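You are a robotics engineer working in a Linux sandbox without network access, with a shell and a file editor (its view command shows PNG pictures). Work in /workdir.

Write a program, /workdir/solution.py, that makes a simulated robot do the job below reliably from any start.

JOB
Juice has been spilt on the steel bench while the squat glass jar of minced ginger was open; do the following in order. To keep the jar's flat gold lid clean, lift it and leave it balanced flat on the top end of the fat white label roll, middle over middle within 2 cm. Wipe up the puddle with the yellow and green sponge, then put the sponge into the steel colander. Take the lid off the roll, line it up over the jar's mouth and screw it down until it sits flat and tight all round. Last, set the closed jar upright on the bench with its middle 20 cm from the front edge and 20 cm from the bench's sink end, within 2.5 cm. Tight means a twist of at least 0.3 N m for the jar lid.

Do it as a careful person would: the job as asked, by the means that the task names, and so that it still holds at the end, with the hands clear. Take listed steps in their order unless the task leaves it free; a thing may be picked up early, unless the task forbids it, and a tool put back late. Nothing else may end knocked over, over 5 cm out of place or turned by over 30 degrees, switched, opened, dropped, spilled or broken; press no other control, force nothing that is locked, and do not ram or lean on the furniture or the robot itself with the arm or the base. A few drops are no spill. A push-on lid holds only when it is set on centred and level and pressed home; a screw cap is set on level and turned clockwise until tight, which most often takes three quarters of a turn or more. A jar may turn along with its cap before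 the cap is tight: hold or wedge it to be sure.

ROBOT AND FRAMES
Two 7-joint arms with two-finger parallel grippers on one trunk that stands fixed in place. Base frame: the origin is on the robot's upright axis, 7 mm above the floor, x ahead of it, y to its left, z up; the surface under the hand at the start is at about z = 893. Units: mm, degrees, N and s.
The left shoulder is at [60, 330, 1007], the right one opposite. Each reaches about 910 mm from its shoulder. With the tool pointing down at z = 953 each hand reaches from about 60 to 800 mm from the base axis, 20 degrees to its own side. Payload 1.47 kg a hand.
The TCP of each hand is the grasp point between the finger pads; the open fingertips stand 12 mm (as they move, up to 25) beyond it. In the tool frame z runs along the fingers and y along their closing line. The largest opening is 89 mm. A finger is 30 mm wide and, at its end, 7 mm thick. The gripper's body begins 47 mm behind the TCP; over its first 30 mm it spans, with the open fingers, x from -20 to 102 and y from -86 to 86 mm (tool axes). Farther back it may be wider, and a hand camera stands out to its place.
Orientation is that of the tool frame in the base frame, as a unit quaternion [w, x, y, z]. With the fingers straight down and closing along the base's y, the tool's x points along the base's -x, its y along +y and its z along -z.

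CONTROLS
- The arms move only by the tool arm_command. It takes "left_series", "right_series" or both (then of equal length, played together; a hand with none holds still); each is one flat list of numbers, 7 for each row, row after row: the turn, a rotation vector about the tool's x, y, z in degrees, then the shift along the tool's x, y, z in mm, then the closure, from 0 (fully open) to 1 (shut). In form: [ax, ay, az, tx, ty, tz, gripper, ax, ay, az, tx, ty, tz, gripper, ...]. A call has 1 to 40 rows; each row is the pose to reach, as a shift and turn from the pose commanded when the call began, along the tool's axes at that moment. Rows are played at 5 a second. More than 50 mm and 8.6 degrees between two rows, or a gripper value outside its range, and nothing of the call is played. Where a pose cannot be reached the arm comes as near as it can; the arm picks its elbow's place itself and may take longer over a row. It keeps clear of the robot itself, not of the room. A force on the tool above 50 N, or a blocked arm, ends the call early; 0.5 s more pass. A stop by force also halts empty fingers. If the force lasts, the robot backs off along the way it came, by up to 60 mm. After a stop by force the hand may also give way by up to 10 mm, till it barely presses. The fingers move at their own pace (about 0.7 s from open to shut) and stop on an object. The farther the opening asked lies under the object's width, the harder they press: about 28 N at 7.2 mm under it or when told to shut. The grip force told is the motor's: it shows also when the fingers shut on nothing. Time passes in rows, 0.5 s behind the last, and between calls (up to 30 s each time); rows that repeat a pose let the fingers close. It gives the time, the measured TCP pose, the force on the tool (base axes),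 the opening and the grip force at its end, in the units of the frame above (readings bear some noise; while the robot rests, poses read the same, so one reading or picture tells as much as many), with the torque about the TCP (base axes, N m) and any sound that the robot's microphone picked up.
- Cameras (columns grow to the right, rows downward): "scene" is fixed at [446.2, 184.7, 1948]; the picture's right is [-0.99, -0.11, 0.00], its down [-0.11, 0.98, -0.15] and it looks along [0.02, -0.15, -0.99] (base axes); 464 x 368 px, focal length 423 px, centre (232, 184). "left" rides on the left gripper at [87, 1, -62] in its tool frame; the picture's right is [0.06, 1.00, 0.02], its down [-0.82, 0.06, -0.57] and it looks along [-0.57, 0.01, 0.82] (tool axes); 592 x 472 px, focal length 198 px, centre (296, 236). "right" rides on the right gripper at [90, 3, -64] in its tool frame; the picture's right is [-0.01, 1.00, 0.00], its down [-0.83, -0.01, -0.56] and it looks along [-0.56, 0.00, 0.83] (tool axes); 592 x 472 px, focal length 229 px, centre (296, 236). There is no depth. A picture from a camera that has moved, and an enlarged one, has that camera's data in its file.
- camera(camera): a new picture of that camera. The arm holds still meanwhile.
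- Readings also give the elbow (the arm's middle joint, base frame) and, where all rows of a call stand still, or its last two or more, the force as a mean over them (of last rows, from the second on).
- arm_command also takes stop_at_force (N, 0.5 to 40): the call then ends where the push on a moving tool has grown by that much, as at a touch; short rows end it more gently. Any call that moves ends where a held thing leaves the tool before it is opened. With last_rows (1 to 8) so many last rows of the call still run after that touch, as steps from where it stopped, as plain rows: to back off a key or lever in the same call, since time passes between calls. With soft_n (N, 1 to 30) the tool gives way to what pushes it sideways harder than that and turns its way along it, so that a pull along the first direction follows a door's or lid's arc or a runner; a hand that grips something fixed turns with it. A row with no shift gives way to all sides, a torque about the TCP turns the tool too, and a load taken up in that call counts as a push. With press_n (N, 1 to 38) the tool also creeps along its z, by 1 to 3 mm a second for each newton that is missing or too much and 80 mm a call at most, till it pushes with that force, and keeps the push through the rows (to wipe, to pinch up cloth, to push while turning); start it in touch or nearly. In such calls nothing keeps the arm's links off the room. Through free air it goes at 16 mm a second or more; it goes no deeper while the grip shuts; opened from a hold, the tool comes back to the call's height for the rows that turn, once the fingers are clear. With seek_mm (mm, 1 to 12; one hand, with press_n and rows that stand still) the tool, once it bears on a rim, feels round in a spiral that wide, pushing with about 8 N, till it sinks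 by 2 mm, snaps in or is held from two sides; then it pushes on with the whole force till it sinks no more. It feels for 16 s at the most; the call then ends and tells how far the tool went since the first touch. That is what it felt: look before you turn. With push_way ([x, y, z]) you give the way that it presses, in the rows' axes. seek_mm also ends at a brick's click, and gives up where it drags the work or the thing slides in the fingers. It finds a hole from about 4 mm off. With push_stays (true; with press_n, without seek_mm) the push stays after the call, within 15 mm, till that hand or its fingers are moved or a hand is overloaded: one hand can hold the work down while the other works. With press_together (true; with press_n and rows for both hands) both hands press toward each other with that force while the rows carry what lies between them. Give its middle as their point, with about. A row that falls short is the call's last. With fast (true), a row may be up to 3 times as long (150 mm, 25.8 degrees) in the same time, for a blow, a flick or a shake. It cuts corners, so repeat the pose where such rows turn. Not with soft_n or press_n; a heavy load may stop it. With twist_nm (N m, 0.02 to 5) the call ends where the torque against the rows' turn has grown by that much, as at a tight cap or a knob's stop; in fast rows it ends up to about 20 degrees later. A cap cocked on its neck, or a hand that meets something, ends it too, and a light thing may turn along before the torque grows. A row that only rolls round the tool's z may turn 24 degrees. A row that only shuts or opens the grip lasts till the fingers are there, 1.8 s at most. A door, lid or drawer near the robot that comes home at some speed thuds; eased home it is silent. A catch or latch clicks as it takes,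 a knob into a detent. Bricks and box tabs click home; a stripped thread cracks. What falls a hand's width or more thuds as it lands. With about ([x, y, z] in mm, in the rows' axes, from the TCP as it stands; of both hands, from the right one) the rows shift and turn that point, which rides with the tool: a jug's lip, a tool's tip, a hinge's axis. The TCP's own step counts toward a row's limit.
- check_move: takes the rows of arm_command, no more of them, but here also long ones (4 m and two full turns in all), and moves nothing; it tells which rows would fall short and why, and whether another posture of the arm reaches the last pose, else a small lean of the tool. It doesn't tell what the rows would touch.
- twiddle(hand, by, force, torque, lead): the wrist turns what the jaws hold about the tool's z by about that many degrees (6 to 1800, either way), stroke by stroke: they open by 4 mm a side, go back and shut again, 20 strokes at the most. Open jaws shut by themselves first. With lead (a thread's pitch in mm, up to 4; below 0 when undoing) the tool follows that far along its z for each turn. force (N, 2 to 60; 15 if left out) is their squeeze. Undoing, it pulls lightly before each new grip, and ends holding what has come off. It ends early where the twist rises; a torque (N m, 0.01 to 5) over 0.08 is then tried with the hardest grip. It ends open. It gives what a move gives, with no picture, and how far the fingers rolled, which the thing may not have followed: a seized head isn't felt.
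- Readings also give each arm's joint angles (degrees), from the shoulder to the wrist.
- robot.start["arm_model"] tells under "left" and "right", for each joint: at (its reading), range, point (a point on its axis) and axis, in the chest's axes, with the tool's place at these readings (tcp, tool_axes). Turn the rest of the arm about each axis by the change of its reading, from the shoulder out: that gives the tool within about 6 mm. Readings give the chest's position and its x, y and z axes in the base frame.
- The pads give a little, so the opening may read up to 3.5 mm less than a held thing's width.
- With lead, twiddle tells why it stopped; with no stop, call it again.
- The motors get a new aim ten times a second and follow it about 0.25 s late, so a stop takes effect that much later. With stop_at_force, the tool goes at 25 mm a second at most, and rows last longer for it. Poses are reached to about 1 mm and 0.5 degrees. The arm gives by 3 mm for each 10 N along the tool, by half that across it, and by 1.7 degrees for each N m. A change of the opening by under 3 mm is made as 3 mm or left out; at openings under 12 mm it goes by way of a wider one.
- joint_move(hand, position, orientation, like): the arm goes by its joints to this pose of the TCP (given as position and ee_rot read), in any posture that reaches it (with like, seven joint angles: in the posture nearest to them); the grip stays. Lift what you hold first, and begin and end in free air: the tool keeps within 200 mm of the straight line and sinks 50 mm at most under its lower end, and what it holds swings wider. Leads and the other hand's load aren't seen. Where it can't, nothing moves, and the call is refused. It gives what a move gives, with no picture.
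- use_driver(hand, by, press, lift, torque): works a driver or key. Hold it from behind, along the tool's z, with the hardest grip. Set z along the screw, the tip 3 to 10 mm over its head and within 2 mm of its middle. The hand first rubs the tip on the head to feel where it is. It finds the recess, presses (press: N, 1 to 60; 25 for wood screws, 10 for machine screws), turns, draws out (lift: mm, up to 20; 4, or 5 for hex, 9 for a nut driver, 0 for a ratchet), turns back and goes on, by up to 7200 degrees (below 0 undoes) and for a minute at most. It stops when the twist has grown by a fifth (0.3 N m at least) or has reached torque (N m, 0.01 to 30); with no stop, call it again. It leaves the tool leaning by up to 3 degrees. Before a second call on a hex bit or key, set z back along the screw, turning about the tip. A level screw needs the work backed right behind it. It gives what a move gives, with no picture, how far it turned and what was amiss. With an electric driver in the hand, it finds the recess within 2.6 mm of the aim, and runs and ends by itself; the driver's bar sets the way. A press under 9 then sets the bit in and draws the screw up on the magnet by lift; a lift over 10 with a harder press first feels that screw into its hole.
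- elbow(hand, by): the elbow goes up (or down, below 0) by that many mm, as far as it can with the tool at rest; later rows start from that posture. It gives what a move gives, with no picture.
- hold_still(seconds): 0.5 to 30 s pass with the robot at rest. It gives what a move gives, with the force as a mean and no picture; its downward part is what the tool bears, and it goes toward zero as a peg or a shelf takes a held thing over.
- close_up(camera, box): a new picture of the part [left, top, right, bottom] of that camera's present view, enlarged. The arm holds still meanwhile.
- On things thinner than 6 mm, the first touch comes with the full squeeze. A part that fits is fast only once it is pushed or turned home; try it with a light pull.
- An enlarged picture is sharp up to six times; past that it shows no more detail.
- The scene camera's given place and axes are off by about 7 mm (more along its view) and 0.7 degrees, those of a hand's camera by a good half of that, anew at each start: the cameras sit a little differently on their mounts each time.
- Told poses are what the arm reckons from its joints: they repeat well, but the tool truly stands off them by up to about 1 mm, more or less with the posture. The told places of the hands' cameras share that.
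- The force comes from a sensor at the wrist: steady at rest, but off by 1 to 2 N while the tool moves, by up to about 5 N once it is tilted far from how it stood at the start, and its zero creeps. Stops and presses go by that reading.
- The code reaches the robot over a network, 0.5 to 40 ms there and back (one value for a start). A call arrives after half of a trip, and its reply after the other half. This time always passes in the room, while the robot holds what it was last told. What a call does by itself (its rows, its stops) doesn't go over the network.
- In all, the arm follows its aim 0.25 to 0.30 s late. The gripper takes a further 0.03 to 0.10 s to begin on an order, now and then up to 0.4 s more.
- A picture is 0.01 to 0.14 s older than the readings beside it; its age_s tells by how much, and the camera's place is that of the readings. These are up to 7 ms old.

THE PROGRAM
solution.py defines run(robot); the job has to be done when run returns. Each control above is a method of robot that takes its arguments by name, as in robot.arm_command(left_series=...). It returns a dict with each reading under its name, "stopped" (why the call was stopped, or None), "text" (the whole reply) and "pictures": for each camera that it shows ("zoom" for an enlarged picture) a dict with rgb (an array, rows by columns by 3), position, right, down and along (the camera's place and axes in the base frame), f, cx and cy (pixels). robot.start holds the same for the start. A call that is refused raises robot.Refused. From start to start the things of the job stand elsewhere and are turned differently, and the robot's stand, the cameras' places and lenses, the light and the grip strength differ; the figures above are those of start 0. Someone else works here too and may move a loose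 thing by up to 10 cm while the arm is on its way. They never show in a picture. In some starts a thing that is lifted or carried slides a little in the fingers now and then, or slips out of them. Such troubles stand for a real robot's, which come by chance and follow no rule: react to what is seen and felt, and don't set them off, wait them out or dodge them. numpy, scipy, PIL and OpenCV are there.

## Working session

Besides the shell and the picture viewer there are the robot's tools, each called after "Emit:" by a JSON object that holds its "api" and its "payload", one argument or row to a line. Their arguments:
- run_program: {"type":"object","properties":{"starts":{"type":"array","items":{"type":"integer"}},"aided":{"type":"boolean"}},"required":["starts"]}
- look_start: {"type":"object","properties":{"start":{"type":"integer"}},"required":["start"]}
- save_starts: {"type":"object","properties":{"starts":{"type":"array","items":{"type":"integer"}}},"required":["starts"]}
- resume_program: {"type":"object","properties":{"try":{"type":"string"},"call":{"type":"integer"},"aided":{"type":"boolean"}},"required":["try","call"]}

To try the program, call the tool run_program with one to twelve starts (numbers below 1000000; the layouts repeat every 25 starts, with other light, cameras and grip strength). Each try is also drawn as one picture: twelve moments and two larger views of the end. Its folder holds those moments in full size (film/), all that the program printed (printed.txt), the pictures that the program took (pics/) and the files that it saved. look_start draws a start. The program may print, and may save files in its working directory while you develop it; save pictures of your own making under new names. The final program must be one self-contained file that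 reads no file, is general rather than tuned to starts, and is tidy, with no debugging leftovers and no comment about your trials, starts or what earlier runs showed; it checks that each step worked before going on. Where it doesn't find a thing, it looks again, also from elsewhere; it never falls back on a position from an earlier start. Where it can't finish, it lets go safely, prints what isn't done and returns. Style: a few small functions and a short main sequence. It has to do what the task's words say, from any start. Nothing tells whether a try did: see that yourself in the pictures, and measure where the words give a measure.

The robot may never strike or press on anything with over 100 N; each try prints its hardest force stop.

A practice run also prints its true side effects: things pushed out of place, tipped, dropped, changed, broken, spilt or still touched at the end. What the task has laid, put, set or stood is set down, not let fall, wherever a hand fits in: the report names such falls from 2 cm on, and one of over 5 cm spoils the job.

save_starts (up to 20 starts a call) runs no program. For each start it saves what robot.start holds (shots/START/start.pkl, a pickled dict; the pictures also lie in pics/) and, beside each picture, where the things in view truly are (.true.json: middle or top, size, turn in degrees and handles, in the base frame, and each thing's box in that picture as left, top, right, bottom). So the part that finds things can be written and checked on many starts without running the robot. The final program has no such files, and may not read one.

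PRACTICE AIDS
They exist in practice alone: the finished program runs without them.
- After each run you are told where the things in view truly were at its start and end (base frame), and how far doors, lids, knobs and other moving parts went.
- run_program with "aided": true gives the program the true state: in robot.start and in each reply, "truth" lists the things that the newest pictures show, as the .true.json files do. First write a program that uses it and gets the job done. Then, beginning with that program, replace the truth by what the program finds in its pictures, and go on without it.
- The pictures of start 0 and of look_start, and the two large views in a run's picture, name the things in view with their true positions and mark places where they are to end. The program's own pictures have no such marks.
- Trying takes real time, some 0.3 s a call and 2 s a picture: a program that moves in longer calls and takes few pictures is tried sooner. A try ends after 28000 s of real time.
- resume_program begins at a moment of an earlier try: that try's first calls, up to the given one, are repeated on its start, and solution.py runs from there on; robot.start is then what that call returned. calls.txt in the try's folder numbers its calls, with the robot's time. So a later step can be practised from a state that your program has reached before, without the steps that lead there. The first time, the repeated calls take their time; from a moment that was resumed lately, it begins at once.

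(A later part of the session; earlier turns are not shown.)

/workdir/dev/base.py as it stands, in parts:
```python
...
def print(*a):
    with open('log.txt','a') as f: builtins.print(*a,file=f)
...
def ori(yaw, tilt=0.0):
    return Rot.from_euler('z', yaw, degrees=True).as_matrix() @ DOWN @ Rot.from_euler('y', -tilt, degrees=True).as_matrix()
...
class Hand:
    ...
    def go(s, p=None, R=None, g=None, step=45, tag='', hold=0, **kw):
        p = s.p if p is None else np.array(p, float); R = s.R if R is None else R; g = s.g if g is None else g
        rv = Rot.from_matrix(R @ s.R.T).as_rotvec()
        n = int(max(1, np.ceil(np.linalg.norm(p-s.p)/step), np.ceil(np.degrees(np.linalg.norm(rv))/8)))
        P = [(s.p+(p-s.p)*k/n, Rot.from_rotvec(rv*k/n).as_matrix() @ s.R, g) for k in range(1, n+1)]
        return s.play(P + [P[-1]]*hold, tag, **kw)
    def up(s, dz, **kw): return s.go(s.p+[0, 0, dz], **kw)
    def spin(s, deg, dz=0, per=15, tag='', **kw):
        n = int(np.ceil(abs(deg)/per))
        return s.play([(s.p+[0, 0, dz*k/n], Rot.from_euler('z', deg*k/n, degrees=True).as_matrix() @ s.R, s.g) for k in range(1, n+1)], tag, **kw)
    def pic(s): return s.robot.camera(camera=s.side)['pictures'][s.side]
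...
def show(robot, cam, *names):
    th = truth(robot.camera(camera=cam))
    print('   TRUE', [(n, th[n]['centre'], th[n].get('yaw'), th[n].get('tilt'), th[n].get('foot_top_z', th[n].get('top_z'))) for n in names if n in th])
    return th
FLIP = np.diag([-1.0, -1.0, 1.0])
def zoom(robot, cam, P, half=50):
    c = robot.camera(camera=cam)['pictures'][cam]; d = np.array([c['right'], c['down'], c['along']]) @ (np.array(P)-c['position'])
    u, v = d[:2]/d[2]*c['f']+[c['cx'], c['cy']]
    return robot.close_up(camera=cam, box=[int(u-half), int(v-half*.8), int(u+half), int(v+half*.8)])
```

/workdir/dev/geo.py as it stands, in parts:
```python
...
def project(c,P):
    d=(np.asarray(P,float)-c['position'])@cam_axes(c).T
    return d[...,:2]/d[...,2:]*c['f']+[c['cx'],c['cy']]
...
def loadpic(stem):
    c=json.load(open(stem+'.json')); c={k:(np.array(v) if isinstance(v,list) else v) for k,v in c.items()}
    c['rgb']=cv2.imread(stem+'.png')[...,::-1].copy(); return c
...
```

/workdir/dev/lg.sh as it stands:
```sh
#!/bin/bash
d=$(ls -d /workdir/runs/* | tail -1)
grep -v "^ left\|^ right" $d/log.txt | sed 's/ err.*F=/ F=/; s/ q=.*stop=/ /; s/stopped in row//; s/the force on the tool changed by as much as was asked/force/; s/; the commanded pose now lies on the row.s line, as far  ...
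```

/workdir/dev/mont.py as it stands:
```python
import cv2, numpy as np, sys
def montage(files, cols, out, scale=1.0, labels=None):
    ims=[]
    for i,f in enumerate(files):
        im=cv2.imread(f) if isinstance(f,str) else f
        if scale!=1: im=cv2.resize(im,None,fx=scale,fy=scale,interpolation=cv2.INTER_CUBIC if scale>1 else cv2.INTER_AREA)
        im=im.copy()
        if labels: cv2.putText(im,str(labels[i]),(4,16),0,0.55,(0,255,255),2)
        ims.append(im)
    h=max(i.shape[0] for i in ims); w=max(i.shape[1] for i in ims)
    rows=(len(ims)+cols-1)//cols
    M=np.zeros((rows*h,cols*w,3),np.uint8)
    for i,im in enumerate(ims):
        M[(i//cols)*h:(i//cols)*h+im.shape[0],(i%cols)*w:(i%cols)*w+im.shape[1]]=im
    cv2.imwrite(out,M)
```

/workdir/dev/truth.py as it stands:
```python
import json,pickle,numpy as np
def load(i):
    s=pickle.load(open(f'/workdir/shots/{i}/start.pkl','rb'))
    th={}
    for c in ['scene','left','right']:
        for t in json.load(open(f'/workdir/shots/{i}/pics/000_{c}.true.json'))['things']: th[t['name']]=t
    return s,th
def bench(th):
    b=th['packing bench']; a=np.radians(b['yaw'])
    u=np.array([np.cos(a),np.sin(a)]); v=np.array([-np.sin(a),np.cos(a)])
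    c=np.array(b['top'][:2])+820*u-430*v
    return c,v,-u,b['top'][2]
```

Emit:
{"api": "resume_program", "payload": {
  "try": "008_start19",
  "call": 73,
  "aided": true
}}

```text
start 19: the program ran to its end; ended at 95 s after 7 calls; force stops 0; side effects: sponge was laid on the spill, not wiped over it; picture: runs/010_start19/film.png
truly, at the start (base frame, mm): jar lid middle [346.0, 40.0, 904.0], turned -137.0 degrees; full label roll middle [472.0, 44.0, 930.0], turned 170.0 degrees; sponge middle [584.0, -128.0, 915.0]; colander middle [709.0, 276.0, 961.0], turned -96.0 degrees; ginger jar middle [387.0, 291.0, 923.0], turned -84.0 degrees; packing bench top [659.0, 520.0, 899.0], turned -92.0 degrees
truly, at the end (base frame, mm): jar lid middle [346.0, 60.0, 946.0], turned -121.0 degrees; full label roll middle [473.0, 45.0, 930.0], turned 170.0 degrees; sponge middle [584.0, -128.0, 915.0]; colander middle [709.0, 276.0, 961.0], turned -96.0 degrees; ginger jar middle [346.0, 60.0, 923.0], turned 137.0 degrees; packing bench top [659.0, 520.0, 899.0], turned -92.0 degrees; strawberry middle [644.0, 502.0, 918.0], turned 14.0 degrees; mouldy strawberry middle [627.0, 531.0, 915.0], turned -169.0 degrees; returned clamshell lid middle [651.0, 551.0, 968.0], turned to -0.0 degrees (shut 0.0, open 150.0); returned clamshell middle [651.0, 551.0, 924.0], turned -74.0 degrees; strawberry middle [619.0, 595.0, 917.0], turned 16.0 degrees; strawberry middle [683.0, 506.0, 918.0], turned -163.0 degrees; strawberry middle [674.0, 562.0, 918.0], turned 16.0 degrees; strawberry middle [655.0, 597.0, 918.0], turned -166.0 degrees
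truly, parts that move: returned clamshell lid turns from 0 (shut) to 150 (open) degrees: -0 at the start, -0 to -0 on the way, -0 at the end
```

```bash
cd /workdir && dev/lg.sh 60; python3 -c "
import sys,glob; sys.path.insert(0,'dev')
from mont import *; from geo import *
f=sorted(glob.glob(sorted(glob.glob('runs/*'))[-1]+'/pics/*zoom.png'))[-2:]
ims=[]
for x in f:
    c=loadpic(x[:-4]); s=0.5
    Z,X=np.meshgrid(np.arange(260,-40,-s),np.arange(-150,150,s),indexing='ij')
    uv=project(c,np.stack([X+346,X*0+330,Z+1099],-1)).astype(np.float32)
    im=cv2.remap(c['rgb'],uv[...,0],uv[...,1],cv2.INTER_CUBIC)[...,::-1]
    im=(255*(im/255.)**0.5).astype(np.uint8).copy()
    for v in range(-140,150,20):
        cv2.line(im,(int((v+150)/s),0),(int((v+150)/s),8),(0,255,255)); cv2.putText(im,str(v),(int((v+150)/s)-12,20),0,0.35,(0,0,255))
        for z in range(-20,260,20): cv2.circle(im,(int((v+150)/s),int((260-z)/s)),1,(0,0,255),-1)
    for z in range(-20,260,20): cv2.putText(im,str(z),(0,int((260-z)/s)),0,0.35,(0,0,255))
    ims.append(im)
montage(ims,2,'view/a.png')"
```

```text
[ 345.5 330.1 1098.7] [[0.9999920001599969, 0.00399992000159
[ 345.9 330.3 1098.7] [[4.001192355321887e-06, -0.9999959988
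```

View /workdir/view/a.png

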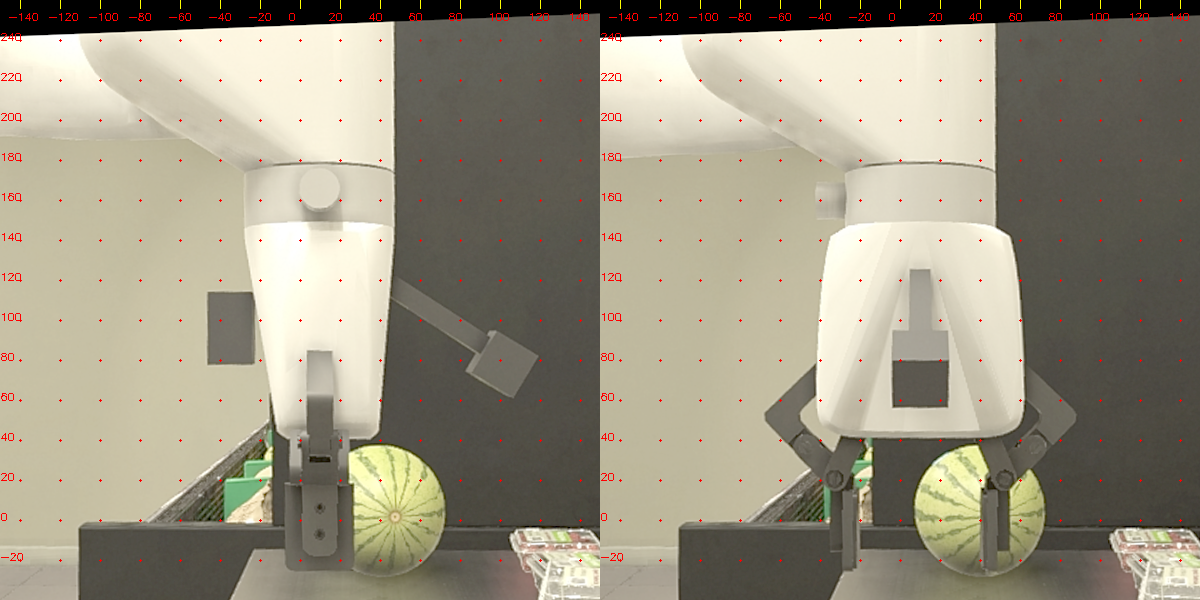

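```bash
cd /workdir && cat > dev/e9.py <<'EOF'
def run(robot):
    L, R = Hand(robot, 'left'), Hand(robot, 'right')
    zb = 899; W = np.array([346., 60, zb])
    L.go([346, 330, zb+200], ori(90))
    R.go([346, -120, zb+250], ori(90))
    R.spin(310, per=22)
    R.go(W+[0, 0, 90], g=0.15, tag='over')
    R.go(W+[0, 0, 64.5], stop_at_force=5, tag='down')
    R.go(g=1, tag='grip')
    z = R.p[2]
    R.up(-3.6, tag='press')
    R.spin(-290, dz=-0.5, per=12, tag='spin', twist_nm=0.4)
    show(robot, 'right', 'jar lid', 'ginger jar')
    R.go([W[0], W[1], z+38], step=10, tag='lift', hold=2)
    for yaw in (-100,):
        H = ori(yaw, 80) @ FLIP
        tcp = W + [0, 0, 48] - 10*H[:, 2]
        L.go(tcp - 70*H[:, 2] + [0, 0, 80], H, tag='hold0')
        L.go(tcp - 60*H[:, 2], H, stop_at_force=5, tag='hold1')
        L.go(tcp, H, stop_at_force=5, tag='hold2')
    L.go(g=1, tag='hold')
    zoom(robot, 'scene', W+[0, 50, 80], 110)
    for k in range(4):
        r = R.spin(-40, per=3, twist_nm=0.5, tag='tighten'); print(r['left_torque'], r['left_force'])
        show(robot, 'left', 'jar lid', 'ginger jar')
        R.go(hold=3, tag='still')
        R.go(g=0.2, tag='open'); R.go(R=ori(100-5*k)); R.go(g=1, tag='shut')
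    for k in range(8):
        R.spin(1.5, tag='undo')
        show(robot, 'left', 'jar lid', 'ginger jar')
    for k in range(10):
        R.spin(-2, tag='do')
        show(robot, 'left', 'jar lid', 'ginger jar')
EOF
cat dev/base.py dev/e9.py > solution.py
```

```text
(no output)
```

Emit:
{"api": "resume_program", "payload": {
  "try": "008_start19",
  "call": 73,
  "aided": true
}}

```text
start 19: the program ran to its end; ended at 165 s after 76 calls; force stops 0; side effects: ginger jar is still touched; ginger jar/cap is still touched; sponge was laid on the spill, not wiped over it; picture: runs/011_start19/film.png
truly, at the start (base frame, mm): jar lid middle [346.0, 40.0, 904.0], turned -137.0 degrees; full label roll middle [472.0, 44.0, 930.0], turned 170.0 degrees; sponge middle [584.0, -128.0, 915.0]; colander middle [709.0, 276.0, 961.0], turned -96.0 degrees; ginger jar middle [387.0, 291.0, 923.0], turned -84.0 degrees; packing bench top [659.0, 520.0, 899.0], turned -92.0 degrees
truly, at the end (base frame, mm): jar lid middle [344.0, 61.0, 982.0], turned -99.0 degrees; full label roll middle [473.0, 45.0, 930.0], turned 170.0 degrees; sponge middle [584.0, -128.0, 915.0]; colander middle [709.0, 276.0, 961.0], turned -96.0 degrees; ginger jar middle [344.0, 61.0, 960.0], turned -90.0 degrees; packing bench top [659.0, 520.0, 899.0], turned -92.0 degrees
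truly, parts that move: returned clamshell lid turns from 0 (shut) to 150 (open) degrees: -0 at the start, -0 to -0 on the way, -0 at the end
```

```bash
cd /workdir && dev/lg.sh 300 | sed "s/('jar lid', //; s/('ginger jar', //"; grep "^hold\|^spin\|^over" runs/011*/log.txt | grep -o "q=[^s]*"
```

```text
over right t=101.1 p=[345.7 60.6 989.9] F=[-0.2 0. 0.2] T=[ 0. -0.04 0. ] w=76.0 gf=0.1 None []
down right t=102.7 p=[346.2 60.5 963.9] F=[-0.1 0.2 -0.4] T=[-0.03 -0.01 0.01] w=76.0 gf=0.0 None []
grip right t=104.3 p=[346.1 60.6 964.2] F=[-0.3 0.3 -0.4] T=[-0.02 -0.01 0. ] w=56.4 gf=27.5 None []
press right t=105.1 p=[346.6 61.3 964.4] F=[-0.7 -0.4 5.6] T=[-0.17 0.04 -0.01] w=56.4 gf=27.8 None []
spin right t=110.7 p=[347. 60.6 963.4] F=[ 1.1 -0.7 6.2] T=[-0.18 0.14 0.05] w=56.4 gf=27.6 None []
 TRUE [[347, 61, 945], -51, 0, [939, 951]), [347, 61, 923], -80, 0, [899, 947])]
lift right t=112.6 p=[ 345.8 60.6 1002.2] F=[ 0. -0.1 -2.1] T=[0.02 0. 0. ] w=56.4 gf=27.0 None []
hold0 left t=115.4 p=[ 358.8 136.8 1041.2] F=[-0.7 0.6 -0.8] T=[-0.14 -0.06 0. ] w=88.7 gf=0.2 None []
hold1 left t=119.2 p=[357.3 127.4 959.5] F=[-0.1 0.3 -0.4] T=[-0.1 -0.06 -0.08] w=88.7 gf=0.1 None []
hold2 left t=122.2 p=[347.6 68.7 949.9] F=[-0.2 0.3 -0.3] T=[-0.08 -0.06 -0.07] w=88.7 gf=0.1 None []
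hold left t=123.7 p=[347.3 68.7 949.8] F=[-1. 0.7 -0.3] T=[-0.08 -0.07 -0.03] w=65.9 gf=28.0 None []
tighten right t=127.8 p=[ 346.5 60.3 1002. ] F=[ 0.1 0. -3. ] T=[-0.04 -0.05 0.04] w=56.4 gf=27.7 12 (right hand): the torque grew by the amount asked; the commanded pose is now the measured one []
[-0.09, 0.04, -0.13] [0.1, 0.5, 0.4]
 TRUE [[346, 60, 984], -82, 0, [978, 989]), [346, 60, 962], -81, 0, [937, 986])]
still right t=129.2 p=[ 346.3 60.4 1002. ] F=[-0.3 0.1 -2.9] T=[-0.04 -0.04 -0.12] w=56.4 gf=28.0 None []
open right t=130.1 p=[ 346.4 60.4 1002.1] F=[ 0. 0. -0.2] T=[0. 0. 0.] w=71.6 gf=0.0 None []
shut right t=132.8 p=[ 346.1 60.3 1002. ] F=[-0.6 0. 0.1] T=[-0.01 0.03 0. ] w=56.4 gf=27.9 None []
tighten right t=133.8 p=[ 345.6 60.4 1001.7] F=[-0.2 0.1 0.1] T=[ 0.06 -0.11 -0.38] w=56.4 gf=27.6 3 (right hand): the torque grew by the amount asked; the commanded pose is now the measured one []
[-0.09, -0.04, 0.3] [-0.5, 0.2, 0]
 TRUE [[346, 60, 983], -85, 0, [977, 989]), [346, 60, 961], -81, 0, [937, 985])]
still right t=135.2 p=[ 345.5 60.4 1001.7] F=[-0.3 0.3 0. ] T=[ 0. -0.11 -0.42] w=56.4 gf=28.3 None []
open right t=136.1 p=[ 345.1 60.8 1001.8] F=[-0.1 -0.2 0. ] T=[ 0.02 -0.01 0. ] w=71.2 gf=0.1 None []
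shut right t=138.4 p=[ 345.2 60.8 1001.9] F=[ 0.1 -0.1 0.3] T=[0.02 0. 0. ] w=56.4 gf=28.3 None []
tighten right t=141.0 p=[ 345.1 60.9 1002. ] F=[ 0.8 -0.1 -0.3] T=[-0.04 -0.04 -0.38] w=56.4 gf=27.9 3 (right hand): the torque grew by the amount asked; the commanded pose is now the measured one []
[-0.05, -0.07, 0.23] [-0.6, 0.7, -0.3]
 TRUE [[345, 61, 983], -89, 0, [977, 989]), [345, 60, 961], -82, 0, [937, 985])]
still right t=142.4 p=[ 345.2 60.8 1001.9] F=[ 0.5 0. -0.4] T=[ 0.04 0. -0.48] w=56.4 gf=27.7 None []
open right t=143.4 p=[ 344.7 61. 1001.9] F=[-0.4 -0.1 -0.1] T=[ 0.02 -0.05 0. ] w=71.2 gf=0.2 None []
shut right t=145.8 p=[ 345. 61. 1002.] F=[-0.3 -0.3 0.2] T=[ 0.04 -0.03 0. ] w=56.4 gf=28.0 None []
tighten right t=146.8 p=[ 344.3 61. 1001.8] F=[ 0.5 0.3 -0.2] T=[-0.03 -0.03 -0.24] w=56.4 gf=28.1 3 (right hand): the torque grew by the amount asked; the commanded pose is now the measured one []
[-0.1, -0.08, 0.18] [-0.8, 0.4, -0.3]
 TRUE [[344, 60, 982], -92, 0, [977, 988]), [344, 60, 960], -84, 0, [936, 985])]
still right t=148.2 p=[ 344.3 61. 1001.9] F=[ 0.4 0.6 -0.2] T=[-0.02 -0.01 -0.32] w=56.4 gf=27.6 None []
open right t=149.1 p=[ 344.3 61. 1001.9] F=[-0.1 0.2 -0.3] T=[-0.03 -0.01 0. ] w=71.2 gf=0.0 None []
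shut right t=151.4 p=[ 344.2 61.1 1002. ] F=[-0.3 0.1 -0.3] T=[-0.01 -0.02 -0.01] w=56.4 gf=28.1 None []
undo right t=152.2 p=[ 344.5 61.1 1002. ] F=[ 0.2 0.1 -0.1] T=[ 0.01 -0.01 -0.4 ] w=56.4 gf=28.0 None []
 TRUE [[344, 60, 982], -92, 0, [977, 988]), [344, 60, 960], -84, 0, [936, 985])]
undo right t=152.9 p=[ 344.6 61.1 1002. ] F=[ 0. 1. -0.3] T=[-0.08 0. -0.55] w=56.4 gf=27.6 None []
 TRUE [[344, 60, 982], -90, 0, [977, 988]), [344, 60, 960], -83, 0, [936, 985])]
undo right t=153.7 p=[ 344.6 61.1 1002. ] F=[ 0. 0.6 -0.2] T=[-0.01 0.02 -0.55] w=56.4 gf=27.6 None []
 TRUE [[345, 60, 982], -89, 0, [977, 988]), [344, 60, 960], -83, 0, [936, 985])]
undo right t=154.5 p=[ 344.6 61.1 1001.9] F=[-0.1 0.6 -0.1] T=[-0.01 0.03 -0.55] w=56.4 gf=27.7 None []
 TRUE [[345, 60, 982], -87, 0, [977, 988]), [344, 60, 960], -83, 0, [936, 984])]
undo right t=155.3 p=[ 344.6 61.1 1001.9] F=[-0.2 0.7 -0.2] T=[-0.04 0.03 -0.55] w=56.4 gf=27.4 None []
 TRUE [[345, 61, 982], -86, 0, [977, 988]), [344, 60, 960], -83, 0, [936, 984])]
undo right t=156.0 p=[ 344.5 61.1 1002. ] F=[-0.6 0.4 0.2] T=[-0.01 -0.03 -0.52] w=56.4 gf=27.9 None []
 TRUE [[344, 61, 982], -84, 0, [977, 988]), [344, 60, 960], -83, 0, [936, 984])]
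undo right t=156.8 p=[ 344.5 61.1 1002. ] F=[-0.4 0.3 0.3] T=[ 0. -0.01 -0.49] w=56.4 gf=27.9 None []
 TRUE [[344, 61, 982], -83, 0, [977, 988]), [344, 60, 960], -83, 0, [936, 985])]
undo right t=157.6 p=[ 344.5 61.1 1002. ] F=[-0.8 1. 0.4] T=[-0.06 -0.01 -0.46] w=56.4 gf=27.2 None []
 TRUE [[344, 60, 982], -81, 0, [977, 988]), [344, 60, 960], -84, 0, [936, 985])]
do right t=158.3 p=[ 344.1 61.2 1002.2] F=[-0.6 0. 0.2] T=[-0.07 0. 0. ] w=56.4 gf=27.9 None []
 TRUE [[344, 61, 983], -82, 0, [977, 988]), [344, 60, 960], -84, 0, [936, 985])]
do right t=159.1 p=[ 344. 61.3 1002.2] F=[-0.4 -0.4 -0.2] T=[-0.04 0.01 0.46] w=56.4 gf=27.9 None []
 TRUE [[344, 61, 983], -84, 0, [977, 988]), [344, 60, 960], -85, 0, [936, 985])]
do right t=159.9 p=[ 343.9 61.2 1002.2] F=[-0.8 -0.2 0.1] T=[-0.03 -0.05 0.5 ] w=56.4 gf=27.8 None []
 TRUE [[344, 61, 983], -85, 0, [977, 988]), [344, 60, 960], -85, 0, [936, 985])]
do right t=160.6 p=[ 343.8 61.2 1002.2] F=[-0.8 -0.6 0. ] T=[ 0.02 -0.06 0.53] w=56.4 gf=27.4 None []
 TRUE [[344, 61, 983], -87, 0, [977, 988]), [344, 60, 960], -85, 0, [936, 985])]
do right t=161.4 p=[ 343.8 61.2 1002.2] F=[-0.5 -0.1 -0.2] T=[-0.04 -0.04 0.55] w=56.4 gf=28.2 None []
 TRUE [[344, 61, 982], -89, 0, [977, 988]), [344, 60, 960], -85, 0, [936, 985])]
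do right t=162.2 p=[ 343.8 61.3 1002.1] F=[ 0.3 -0.1 -0.1] T=[-0.05 0.03 0.55] w=56.4 gf=27.9 None []
 TRUE [[344, 61, 982], -91, 0, [977, 988]), [344, 60, 960], -85, 0, [936, 985])]
do right t=162.9 p=[ 343.9 61.3 1002.1] F=[ 0.1 -0.4 -0.3] T=[0.01 0. 0.55] w=56.4 gf=27.8 None []
 TRUE [[344, 61, 982], -93, 0, [977, 988]), [344, 60, 960], -85, 0, [936, 985])]
do right t=163.7 p=[ 343.9 61.4 1002. ] F=[-1.6 0.2 0.1] T=[-0.07 0.01 0.96] w=56.4 gf=27.4 None []
 TRUE [[344, 61, 982], -95, 0, [977, 988]), [344, 61, 960], -86, 0, [936, 985])]
do right t=164.5 p=[ 343.8 61.8 1002.1] F=[-0.4 0.9 -0.2] T=[-0.03 0.04 0.99] w=56.4 gf=27.3 None []
 TRUE [[344, 61, 982], -97, 0, [977, 988]), [343, 61, 960], -88, 0, [936, 985])]
do right t=165.2 p=[ 344. 61.6 1002.1] F=[-0.9 2.7 0.1] T=[0.05 0.02 0.96] w=56.4 gf=27.0 None []
 TRUE [[344, 61, 982], -99, 0, [977, 988]), [344, 61, 960], -90, 0, [936, 985])]
q=[  67.9    2.1  -14.3  110.8    0.6   67.2 -166.5] 
q=[ 65.3   3.  -11.8 114.2   0.7  62.7 123.3] 
q=[  73.6  -57.1  -70.9  150.3   34.4   55.  -107.2] 
q=[  82.5  -56.4  -85.5  153.3   32.6   48.3 -118.6] 
q=[  94.1  -59.3  -85.7  155.4   38.6   35.3 -121.6] 
q=[  94.   -59.3  -85.7  155.5   38.6   35.4 -121.5] 
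```

```bash
cd /workdir && cat > dev/e10.py <<'EOF'
def run(robot):
    L, R = Hand(robot, 'left'), Hand(robot, 'right')
    zb = 899; roll = np.array([472.5, 44.7, 961.])
    held = np.array([0, 0, 23.5])
    def lidgo(c, Rm, **kw): return L.go(np.array(c) - Rm @ held, Rm, **kw)
    def lidz(): return (L.mp + L.mR @ held)[2] - 961
    for off in [(0, 0), (2, 0), (-2, 0), (0, 2), (0, -2), (2, 2), (-2, -2), (0, 3.5)]:
        aim = roll + [off[0], off[1], 0]
        e = np.array([1., 0, 0]); flat = ori(0)
        lean = Rot.from_rotvec(np.cross([0, 0, 1], e)*np.radians(9)).as_matrix() @ flat
        lidgo(aim + 4*e + [0, 0, 12], lean)
        lidgo(aim + 4*e + [0, 0, -3], lean, step=1.5, stop_at_force=1.5)
        z1 = lidz()
        lidgo(aim - 2.5*e + [0, 0, 0.7], lean, step=1.5)
        lidgo(aim - 2.5*e + [0, 0, -3.3], flat, step=0.7, stop_at_force=3)
        z2 = lidz(); s2 = L.last['stopped'] is not None
        lidgo(aim - 0*e + [0, 0, -11], flat, step=1, stop_at_force=2)
        print('off', off, 'z', z1.round(1), z2.round(1), s2, lidz().round(1), L.force)
        L.go(g=0.15); 
        th = show(robot, 'left', 'jar lid', 'full label roll')
        if th['jar lid']['tilt'] > 3: break
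        roll[:2] = th['full label roll']['centre'][:2]
        lidgo(roll + [0, 0, -8.3], flat); L.go(g=1); L.up(25, step=5)
        th = show(robot, 'left', 'jar lid', 'full label roll')
        roll[:2] = th['full label roll']['centre'][:2]
EOF
cat dev/base.py dev/e10.py > solution.py
```

```text
(no output)
```

Emit:
{"api": "resume_program", "payload": {
  "try": "005_start19",
  "call": 22,
  "aided": true
}}

```text
start 19: the program ran to its end; ended at 119 s after 62 calls; force stops 0; side effects: sponge was laid on the spill, not wiped over it; the hand isn't clear of ginger jar/cap; picture: runs/012_start19/film.png
truly, at the start (base frame, mm): jar lid middle [346.0, 40.0, 904.0], turned -137.0 degrees; full label roll middle [472.0, 44.0, 930.0], turned 170.0 degrees; sponge middle [584.0, -128.0, 915.0]; colander middle [709.0, 276.0, 961.0], turned -96.0 degrees; ginger jar middle [387.0, 291.0, 923.0], turned -84.0 degrees; packing bench top [659.0, 520.0, 899.0], turned -92.0 degrees
truly, at the end (base frame, mm): jar lid middle [471.0, 58.0, 964.0], turned -130.0 degrees; full label roll middle [468.0, 57.0, 930.0], turned 170.0 degrees; sponge middle [584.0, -128.0, 915.0]; colander middle [709.0, 276.0, 961.0], turned -96.0 degrees; ginger jar middle [387.0, 291.0, 923.0], turned -84.0 degrees; packing bench top [659.0, 520.0, 899.0], turned -92.0 degrees; temperature log card middle [823.0, 53.0, 899.0], turned -76.0 degrees; rubber stamp middle [823.0, -96.0, 938.0], turned -66.0 degrees
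```

```bash
cd /workdir && dev/lg.sh 300 | sed "s/('jar lid', //; s/('full label roll', //"
```

```text
off (0, 0) z -0.8 -1.7 True -7.5 [-0.2 -0.1 0.2]
 TRUE [[473, 45, 958], -138, 0, [953, 964]), [473, 45, 930], 170, 0, [899, 961])]
 TRUE [[472, 46, 983], -136, 0, [978, 989]), [472, 47, 930], 170, 0, [899, 961])]
off (2, 0) z -0.9 -3.1 False -8.9 [-0.5 -0.1 0.1]
 TRUE [[473, 48, 958], -136, 0, [953, 964]), [473, 48, 930], 168, 0, [899, 961])]
 TRUE [[473, 49, 984], -134, 1, [978, 990]), [473, 49, 930], 171, 0, [899, 961])]
off (-2, 0) z -1.6 -2.2 True -9.2 [0.1 0.1 0. ]
 TRUE [[472, 50, 958], -134, 0, [953, 964]), [472, 50, 930], 171, 0, [899, 961])]
 TRUE [[472, 51, 983], -133, 0, [977, 989]), [472, 51, 930], 171, 0, [899, 961])]
off (0, 2) z 0.4 -0.8 True -0.8 [ 0. -0.1 -0.3]
 TRUE [[470, 54, 958], -132, 0, [953, 964]), [470, 54, 930], 170, 0, [899, 961])]
 TRUE [[470, 56, 983], -132, 0, [977, 989]), [470, 55, 930], 170, 0, [899, 961])]
off (0, -2) z -0.9 -2.7 False -7.9 [-0.2 0. -0.1]
 TRUE [[470, 54, 958], -132, 0, [953, 964]), [470, 54, 930], 171, 0, [899, 961])]
 TRUE [[470, 55, 983], -130, 1, [977, 990]), [470, 55, 930], 171, 0, [899, 961])]
off (2, 2) z -0.6 -1.1 True -1.1 [ 0.1 0. -0.1]
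 TRUE [[471, 58, 964], -130, 14, [949, 979]), [468, 57, 930], 170, 0, [899, 961])]
```

```bash
cd /workdir && cat > dev/e11.py <<'EOF'
def run(robot):
    L, R = Hand(robot, 'left'), Hand(robot, 'right')
    zb = 899; jar = np.array([387, 290., 947.])
    held = np.array([0, 0, 23.5])
    def lidgo(c, Rm, **kw): return L.go(np.array(c) - Rm @ held, Rm, **kw)
    def lidz(): return (L.mp + L.mR @ held) - jar
    flat = ori(30)
    lidgo(jar + [0, 0, 50], flat)
    for off in [(0, 0), (2, 0), (0, -2), (-3, 0), (0, 3), (4.5, 0), (0, -6)]:
        aim = jar + [off[0], off[1], 0]
        lidgo(aim + [0, 0, 6], flat)
        lidgo(aim + [0, 0, -10], flat, step=1, stop_at_force=4)
        print('off', off, 'z', lidz().round(1), L.force)
        th = show(robot, 'left', 'jar lid', 'ginger jar')
        L.up(20, step=5)
        th = show(robot, 'left', 'jar lid', 'ginger jar'); print(L.force)
        jar[:2] = th['ginger jar']['centre'][:2]; jar[1] -= 1
    L.up(100)
    sp = np.array([584., -128, zb]); yaw = np.degrees(np.arctan2(-68, 59))
    R.go(sp + [0, 0, 120], ori(yaw)); R.pic()
    R.go(sp + [0, 0, 34], stop_at_force=5)
    for g in (0.4, 0.5, 0.6):
        R.go(g=g, tag=f'grip{g}'); show(robot, 'right', 'sponge')
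    R.up(40, tag='lift'); show(robot, 'right', 'sponge')
    R.go([470, -60, zb+74], ori(0)); th = show(robot, 'right', 'sponge'); print(th.keys())
EOF
cat dev/base.py dev/e11.py > solution.py
```

```text
(no output)
```

Emit:
{"api": "resume_program", "payload": {
  "try": "005_start19",
  "call": 22,
  "aided": true
}}

```text
start 19: the program ran to its end; ended at 90 s after 50 calls; force stops 0; side effects: ginger jar/cap is still touched; sponge is still touched; sponge was laid on the spill, not wiped over it; picture: runs/013_start19/film.png
truly, at the start (base frame, mm): jar lid middle [346.0, 40.0, 904.0], turned -137.0 degrees; full label roll middle [472.0, 44.0, 930.0], turned 170.0 degrees; sponge middle [584.0, -128.0, 915.0]; colander middle [709.0, 276.0, 961.0], turned -96.0 degrees; ginger jar middle [387.0, 291.0, 923.0], turned -84.0 degrees; packing bench top [659.0, 520.0, 899.0], turned -92.0 degrees
truly, at the end (base frame, mm): jar lid middle [386.0, 286.0, 1076.0], turned -100.0 degrees; full label roll middle [473.0, 45.0, 930.0], turned 170.0 degrees; sponge middle [469.0, -61.0, 946.0]; colander middle [709.0, 276.0, 961.0], turned -96.0 degrees; ginger jar middle [388.0, 292.0, 923.0], turned -84.0 degrees; packing bench top [659.0, 520.0, 899.0], turned -92.0 degrees; rubber stamp middle [823.0, -96.0, 938.0], turned -66.0 degrees; strawberry middle [644.0, 502.0, 918.0], turned 14.0 degrees; temperature log card middle [823.0, 53.0, 899.0], turned -76.0 degrees; mouldy strawberry middle [627.0, 531.0, 915.0], turned -169.0 degrees; returned clamshell lid middle [651.0, 551.0, 968.0], turned to -0.0 degrees (shut 0.0, open 150.0); strawberry middle [683.0, 506.0, 918.0], turned -163.0 degrees; returned clamshell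 middle [651.0, 551.0, 924.0], turned -74.0 degrees; scrubbing brush middle [850.0, -225.0, 933.0], turned -100.0 degrees
truly, parts that move: returned clamshell lid turns from 0 (shut) to 150 (open) degrees: -0 at the start, -0 to -0 on the way, -0 at the end; spray bottle trigger turns from 0 (shut) to 20 (open) degrees: -0 at the start, -0 to -0 on the way, -0 at the end
```

```bash
cd /workdir && dev/lg.sh 300 | sed "s/('jar lid', //; s/('ginger jar', //"; tail -1 runs/013*/calls.txt; python3 -c "
import sys,glob; sys.path.insert(0,'dev')
from mont import *; from geo import *
f=[x for x in sorted(glob.glob(sorted(glob.glob('runs/*'))[-1]+'/pics/*right.png'))][-6:]
f=[f[0],f[3],top(loadpic(f[5][:-4]),899,280,516,-200,96,0.5)[...,::-1]]
montage(f,3,'view/a.png')"
```

```text
off (0, 0) z [ 1.4 -0.7 -0.5] [-0.1 0. 0.4]
 TRUE [[388, 290, 952], -103, 0, [947, 958]), [388, 291, 923], -84, 0, [899, 947])]
 TRUE [[388, 290, 972], -103, 0, [967, 978]), [388, 291, 923], -84, 0, [899, 947])]
[-0.1 0.1 -0.4]
off (2, 0) z [ 2.1 0.1 -0.4] [-0.1 0.2 -0.1]
 TRUE [[390, 291, 952], -102, 0, [947, 958]), [388, 291, 923], -84, 0, [899, 947])]
 TRUE [[390, 291, 972], -102, 0, [967, 978]), [388, 291, 923], -84, 0, [899, 947])]
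[ 0. -0.4 -0.4]
off (0, -2) z [-0.1 -1.7 -0.4] [-0.1 -0.1 -0.1]
 TRUE [[388, 289, 952], -103, 0, [947, 958]), [388, 291, 923], -84, 0, [899, 947])]
 TRUE [[387, 289, 972], -103, 0, [967, 978]), [388, 291, 923], -84, 0, [899, 947])]
[-0.5 -0.4 -0.5]
off (-3, 0) z [-2.5 -0.3 -6.1] [-0.5 -0.1 0.5]
 TRUE [[385, 290, 952], -99, 1, [946, 958]), [388, 291, 923], -84, 0, [899, 947])]
 TRUE [[385, 291, 972], -99, 1, [966, 978]), [388, 291, 923], -84, 0, [899, 947])]
[-0.2 -0.3 -0.5]
off (0, 3) z [-0.1 2.9 -5.9] [0. 0.3 0.1]
 TRUE [[388, 294, 952], -99, 0, [947, 958]), [388, 291, 923], -84, 0, [899, 947])]
 TRUE [[387, 294, 972], -99, 0, [967, 978]), [387, 292, 923], -84, 0, [899, 947])]
[-0.3 -0.2 -0.3]
off (4.5, 0) z [ 4.4 -0.3 -6.2] [-0.5 -0.3 0.1]
 TRUE [[391, 291, 952], -99, 0, [947, 958]), [387, 292, 923], -84, 0, [899, 947])]
 TRUE [[391, 291, 973], -99, 0, [967, 978]), [387, 292, 923], -84, 0, [899, 947])]
[-0.2 -0.1 -0.4]
off (0, -6) z [-0.3 -5.8 -2.1] [ 0.1 -0.4 0.1]
 TRUE [[386, 286, 956], -100, 0, [950, 962]), [388, 292, 923], -84, 0, [899, 947])]
 TRUE [[386, 286, 976], -100, 0, [970, 982]), [388, 292, 923], -84, 0, [899, 947])]
[-0.1 0. -0.7]
grip0.4 right t=84.6 p=[ 584. -128.9 934.7] F=[-0.4 -0.1 2.5] T=[0.01 0. 0. ] w=54.7 gf=5.3 None []
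 TRUE [('sponge', [584, -129, 915], None, None, 930.0)]
grip0.5 right t=85.7 p=[ 584.3 -129. 935.7] F=[-0.2 0.5 3.9] T=[-0.05 0.03 0. ] w=45.6 gf=8.0 None []
 TRUE [('sponge', [584, -128, 915], None, None, 931.0)]
grip0.6 right t=86.9 p=[ 584.6 -128.3 936.9] F=[-0.7 0.2 5.2] T=[-0.02 0. 0.01] w=37.6 gf=9.8 None []
 TRUE [('sponge', [584, -128, 915], None, None, 931.0)]
lift right t=87.8 p=[ 583.3 -129.1 973.1] F=[0.2 0.1 0. ] T=[-0.03 0.03 0. ] w=37.2 gf=8.2 None []
 TRUE [('sponge', [583, -129, 946], None, None, 966.0)]
 TRUE [('sponge', [469, -61, 946], None, None, 965.0)]
dict_keys(['jar lid', 'full label roll', 'sponge', 'colander', 'ginger jar', 'packing bench', 'rubber stamp', 'strawberry', 'temperature log card', 'mouldy strawberry', 'returned clamshell lid', 'returned clamshell', 'scrubbing brush'])
72 89.8 s camera
```

View /workdir/view/a.png

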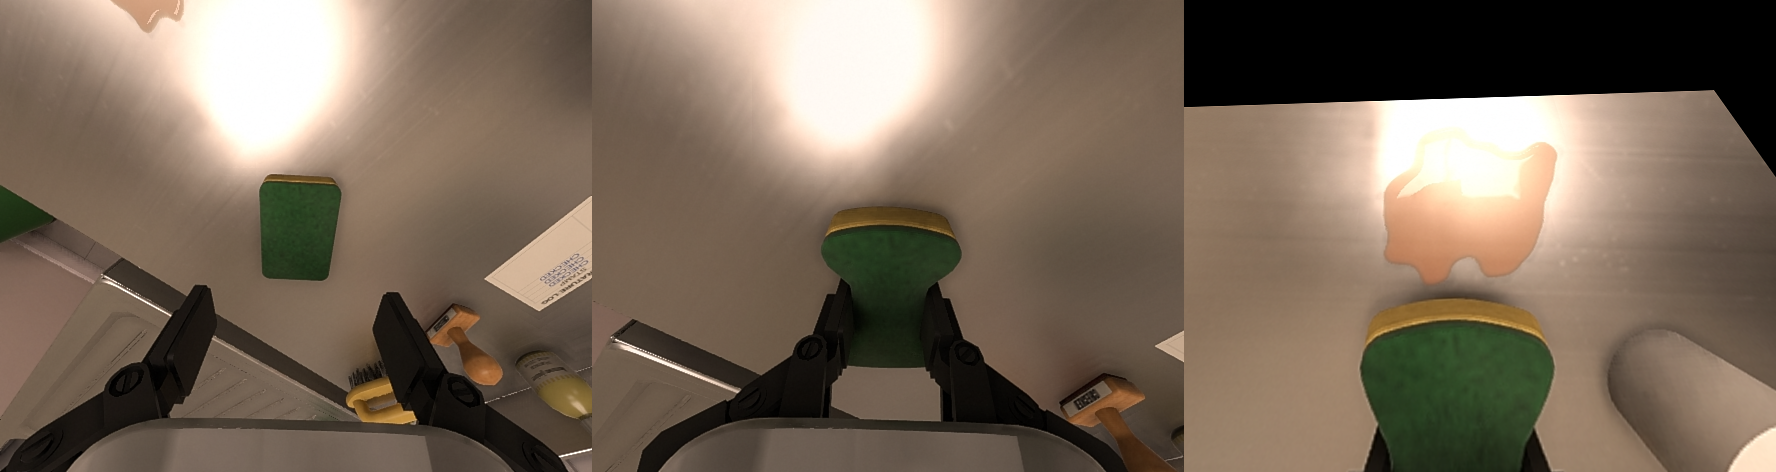

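```bash
cd /workdir && cat > dev/e12.py <<'EOF'
def run(robot):
    L, R = Hand(robot, 'left'), Hand(robot, 'right'); R.g = 0.6
    zb = 899
    def look():
        R.up(40); R.go([250, -130, zb+150], ori(0)); show(robot, 'right', 'sponge')
    R.go([383, -150, zb+60], ori(0))
    R.up(-30, step=2, stop_at_force=3, tag='touch'); show(robot, 'right', 'sponge')
    R.up(-3, tag='press')
    R.go([383, -75, R.p[2]], step=12, tag='wipe'); z = R.p[2]
    look()
    R.go([383, -150, zb+60]); R.go([383, -150, z], step=5, tag='down')
    R.go([383, 20, z], step=12, tag='wipe')
    look()
    R.go([383, 20, zb+60]); R.go([383, 20, z], step=5, tag='down')
    R.go([383, -150, z], step=12, tag='wipe')
    look()
    R.go([383, -150, zb+60]); R.go([383, -150, z], step=5, tag='down')
    R.go([383, 20, z], step=12, tag='wipe'); R.go([383, -150, z], step=12, tag='wipe')
    look()
EOF
cat dev/base.py dev/e12.py > solution.py
```

```text
(no output)
```

Emit:
{"api": "resume_program", "payload": {
  "try": "013_start19",
  "call": 72,
  "aided": true
}}

```text
start 19: the program ran to its end; ended at 130 s after 27 calls; force stops 0; side effects: ginger jar/cap is still touched; sponge is still touched; picture: runs/014_start19/film.png
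truly, at the start (base frame, mm): jar lid middle [346.0, 40.0, 904.0], turned -137.0 degrees; full label roll middle [472.0, 44.0, 930.0], turned 170.0 degrees; sponge middle [584.0, -128.0, 915.0]; colander middle [709.0, 276.0, 961.0], turned -96.0 degrees; ginger jar middle [387.0, 291.0, 923.0], turned -84.0 degrees; packing bench top [659.0, 520.0, 899.0], turned -92.0 degrees
truly, at the end (base frame, mm): jar lid middle [386.0, 286.0, 1072.0], turned -108.0 degrees; full label roll middle [473.0, 45.0, 930.0], turned 170.0 degrees; sponge middle [249.0, -131.0, 1021.0]; colander middle [709.0, 276.0, 961.0], turned -96.0 degrees; ginger jar middle [387.0, 291.0, 923.0], turned -84.0 degrees; packing bench top [659.0, 520.0, 899.0], turned -92.0 degrees; strawberry middle [644.0, 502.0, 918.0], turned 14.0 degrees; mouldy strawberry middle [627.0, 531.0, 915.0], turned -169.0 degrees; returned clamshell lid middle [651.0, 551.0, 968.0], turned to -0.0 degrees (shut 0.0, open 150.0); strawberry middle [683.0, 506.0, 918.0], turned -163.0 degrees; returned clamshell middle [651.0, 551.0, 924.0], turned -74.0 degrees
truly, parts that move: returned clamshell lid turns from 0 (shut) to 150 (open) degrees: -0 at the start, -0 to -0 on the way, -0 at the end; spray bottle trigger turns from 0 (shut) to 20 (open) degrees: -0 at the start, -0 to -0 on the way, -0 at the end
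```

```bash
cd /workdir && dev/lg.sh 300 ; python3 -c "
import sys,glob; sys.path.insert(0,'dev')
from mont import *; from geo import *
f=[x for x in sorted(glob.glob(sorted(glob.glob('runs/*'))[-1]+'/pics/*right.png'))][-4:]
f=[top(loadpic(x[:-4]),899,280,516,-200,96,0.7)[...,::-1] for x in f]
montage(f,4,'view/a.png')"
```

```text
touch right t=94.9 p=[ 384.1 -149.6 941.5] F=[ 0. -0.3 1.8] T=[ 0.03 -0.02 0. ] w=37.2 gf=9.4 12 (right hand): force []
 TRUE [('sponge', [384, -150, 917], None, None, 934.0)]
press right t=95.6 p=[ 384.6 -149.8 939.3] F=[-0.4 -0.1 4. ] T=[ 0. -0.01 0. ] w=37.6 gf=9.7 None []
wipe right t=97.6 p=[382.2 -76.1 939.3] F=[ 0. -1.7 3.1] T=[-0.01 0. 0.01] w=37.6 gf=9.2 None []
 TRUE [('sponge', [249, -131, 1021], None, None, 1040.0)]
down right t=102.6 p=[ 383.1 -150. 940. ] F=[-0.7 0. 3.2] T=[-0.04 -0.02 0. ] w=37.6 gf=8.8 None []
wipe right t=106.2 p=[382.8 19. 939.6] F=[ 0. -1.1 2.9] T=[-0.09 0. 0. ] w=37.6 gf=9.3 None []
 TRUE [('sponge', [249, -131, 1021], None, None, 1040.0)]
down right t=111.6 p=[381.9 19.9 940.3] F=[-0.2 -0.5 3.1] T=[0.03 0.02 0. ] w=37.6 gf=9.3 None []
wipe right t=115.2 p=[ 382.5 -149.7 939.1] F=[0.1 1.8 3.2] T=[0. 0.01 0. ] w=37.6 gf=9.1 None []
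 TRUE [('sponge', [249, -131, 1022], None, None, 1041.0)]
down right t=120.3 p=[ 383.3 -149.6 939.8] F=[-0.5 -0.3 3.3] T=[ 0.02 -0.03 0. ] w=37.6 gf=9.0 None []
wipe right t=123.9 p=[382.6 18.9 939.6] F=[ 0.1 -1.5 2.7] T=[-0.02 -0.01 0. ] w=37.6 gf=9.1 None []
wipe right t=127.4 p=[ 382.9 -149.7 939.3] F=[-0.2 1.3 3.2] T=[0.06 0.02 0. ] w=37.6 gf=9.7 None []
 TRUE [('sponge', [249, -131, 1021], None, None, 1041.0)]
```

View /workdir/view/a.png

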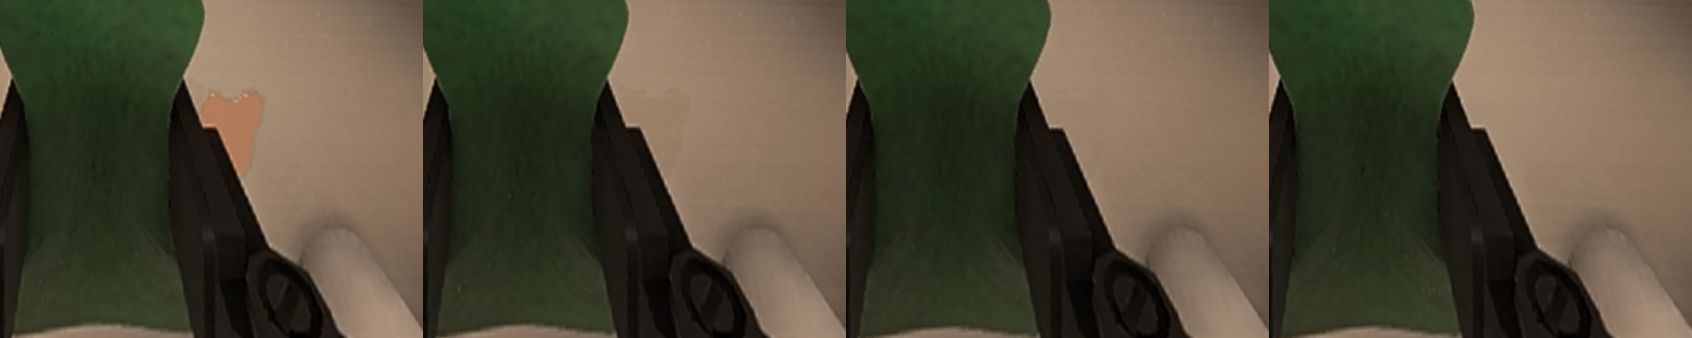

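```bash
cd /workdir && cat > dev/col.py <<'EOF'
import sys; sys.path.insert(0,'dev')
from truth import *; from geo import *; from mont import *
np.set_printoptions(precision=2,suppress=True,linewidth=200)
out={}
tiles=[]
for i in range(40):
    s,th=load(i); c,v,u,z=bench(th)
    for cam in ['scene','left','right']:
        p=s['pictures'][cam]
        lg=np.log(cv2.GaussianBlur(p['rgb'].astype(np.float32),(0,0),0.8)+10)
        ab=np.dstack([lg[...,0]-lg[...,1],lg[...,1]-lg[...,2]])
        X,Y=np.meshgrid(np.arange(280,700,8.),np.arange(-250,400,8.),indexing='ij')
        def samp(P,img):
            uv=np.round(project(p,P)-.5).astype(int).reshape(-1,2); h,w=img.shape[:2]
            ok=(uv[:,0]>=0)&(uv[:,0]<w)&(uv[:,1]>=0)&(uv[:,1]<h); return img[uv[ok,1],uv[ok,0]]
        G=np.stack([X,Y,X*0+z],-1); g=samp(G,p['rgb']); ok=(g.max(1)<215)&(g.min(1)>50)
        ref=np.median(samp(G,ab)[ok],0)
        lid=np.array(th['jar lid']['centre'])
        pud=np.r_[lid[:2]-u*107+v*20,z]
        for n,P in [('lid',lid+[0,0,5]),('jar',np.array(th['ginger jar']['centre'])+[0,0,8]),('sponge',np.array(th['sponge']['centre'])+[0,0,15]),('pud',pud),('roll',np.array(th['full label roll']['centre'])+[0,0,31])]:
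            d=np.mgrid[-12:13:3,-12:13:3,0:1].reshape(3,-1).T
            q=samp(P+d,ab)
            if len(q)>40: out.setdefault((n,cam=='scene'),[]).append(np.median(q,0)-ref)
        if (g.min(1)>215).sum()>10: out.setdefault(('glare',cam=='scene'),[]).append(np.median(samp(G,ab)[g.min(1)>215],0)-ref)
        out.setdefault(('ref',cam=='scene'),[]).append(ref)
        if cam=='right':
            tiles.append(top(p,z,lid[0]-60,lid[0]+100,lid[1]-180,lid[1]+50,1.0)[...,::-1])
for k in sorted(out):
    a=np.array(out[k]); print(k,len(a),'a',np.percentile(a[:,0],[0,10,50,90,100]),'b',np.percentile(a[:,1],[0,10,50,90,100]))
montage(tiles,8,'view/a.png',labels=range(40))
EOF
python3 dev/col.py
```

```text
('glare', False) 65 a [-0.13 -0.09 -0.05 -0.01  0.  ] b [-0.2  -0.14 -0.09 -0.06 -0.03]
('glare', True) 38 a [-0.11 -0.1  -0.04  0.01  0.05] b [-0.17 -0.11 -0.05 -0.01  0.01]
('jar', False) 78 a [0.05 0.15 0.19 0.23 0.26] b [0.07 0.35 0.48 0.61 0.73]
('jar', True) 40 a [0.06 0.1  0.17 0.22 0.26] b [0.09 0.15 0.32 0.54 0.75]
('lid', False) 80 a [0.   0.05 0.08 0.1  0.11] b [0.17 0.2  0.24 0.29 0.34]
('lid', True) 40 a [0.01 0.05 0.08 0.1  0.12] b [0.14 0.19 0.24 0.3  0.34]
('pud', False) 80 a [0.06 0.12 0.2  0.27 0.31] b [0.06 0.11 0.23 0.38 0.52]
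('pud', True) 40 a [-0.08  0.01  0.07  0.13  0.24] b [-0.    0.04  0.1   0.21  0.27]
('ref', False) 80 a [-0.02  0.01  0.06  0.12  0.16] b [-0.02  0.06  0.12  0.18  0.25]
('ref', True) 40 a [-0.08 -0.03  0.05  0.1   0.12] b [-0.02  0.01  0.08  0.14  0.17]
('roll', False) 79 a [-0.09 -0.04 -0.01  0.01  0.02] b [-0.1  -0.05 -0.03 -0.01  0.  ]
('roll', True) 40 a [-0.    0.    0.01  0.02  0.03] b [-0.01  0.    0.02  0.03  0.05]
('sponge', False) 80 a [-0.63 -0.53 -0.44 -0.35 -0.01] b [-0.02  0.18  0.26  0.33  0.37]
('sponge', True) 40 a [-0.59 -0.53 -0.49 -0.42 -0.32] b [0.24 0.3  0.35 0.42 0.45]
```

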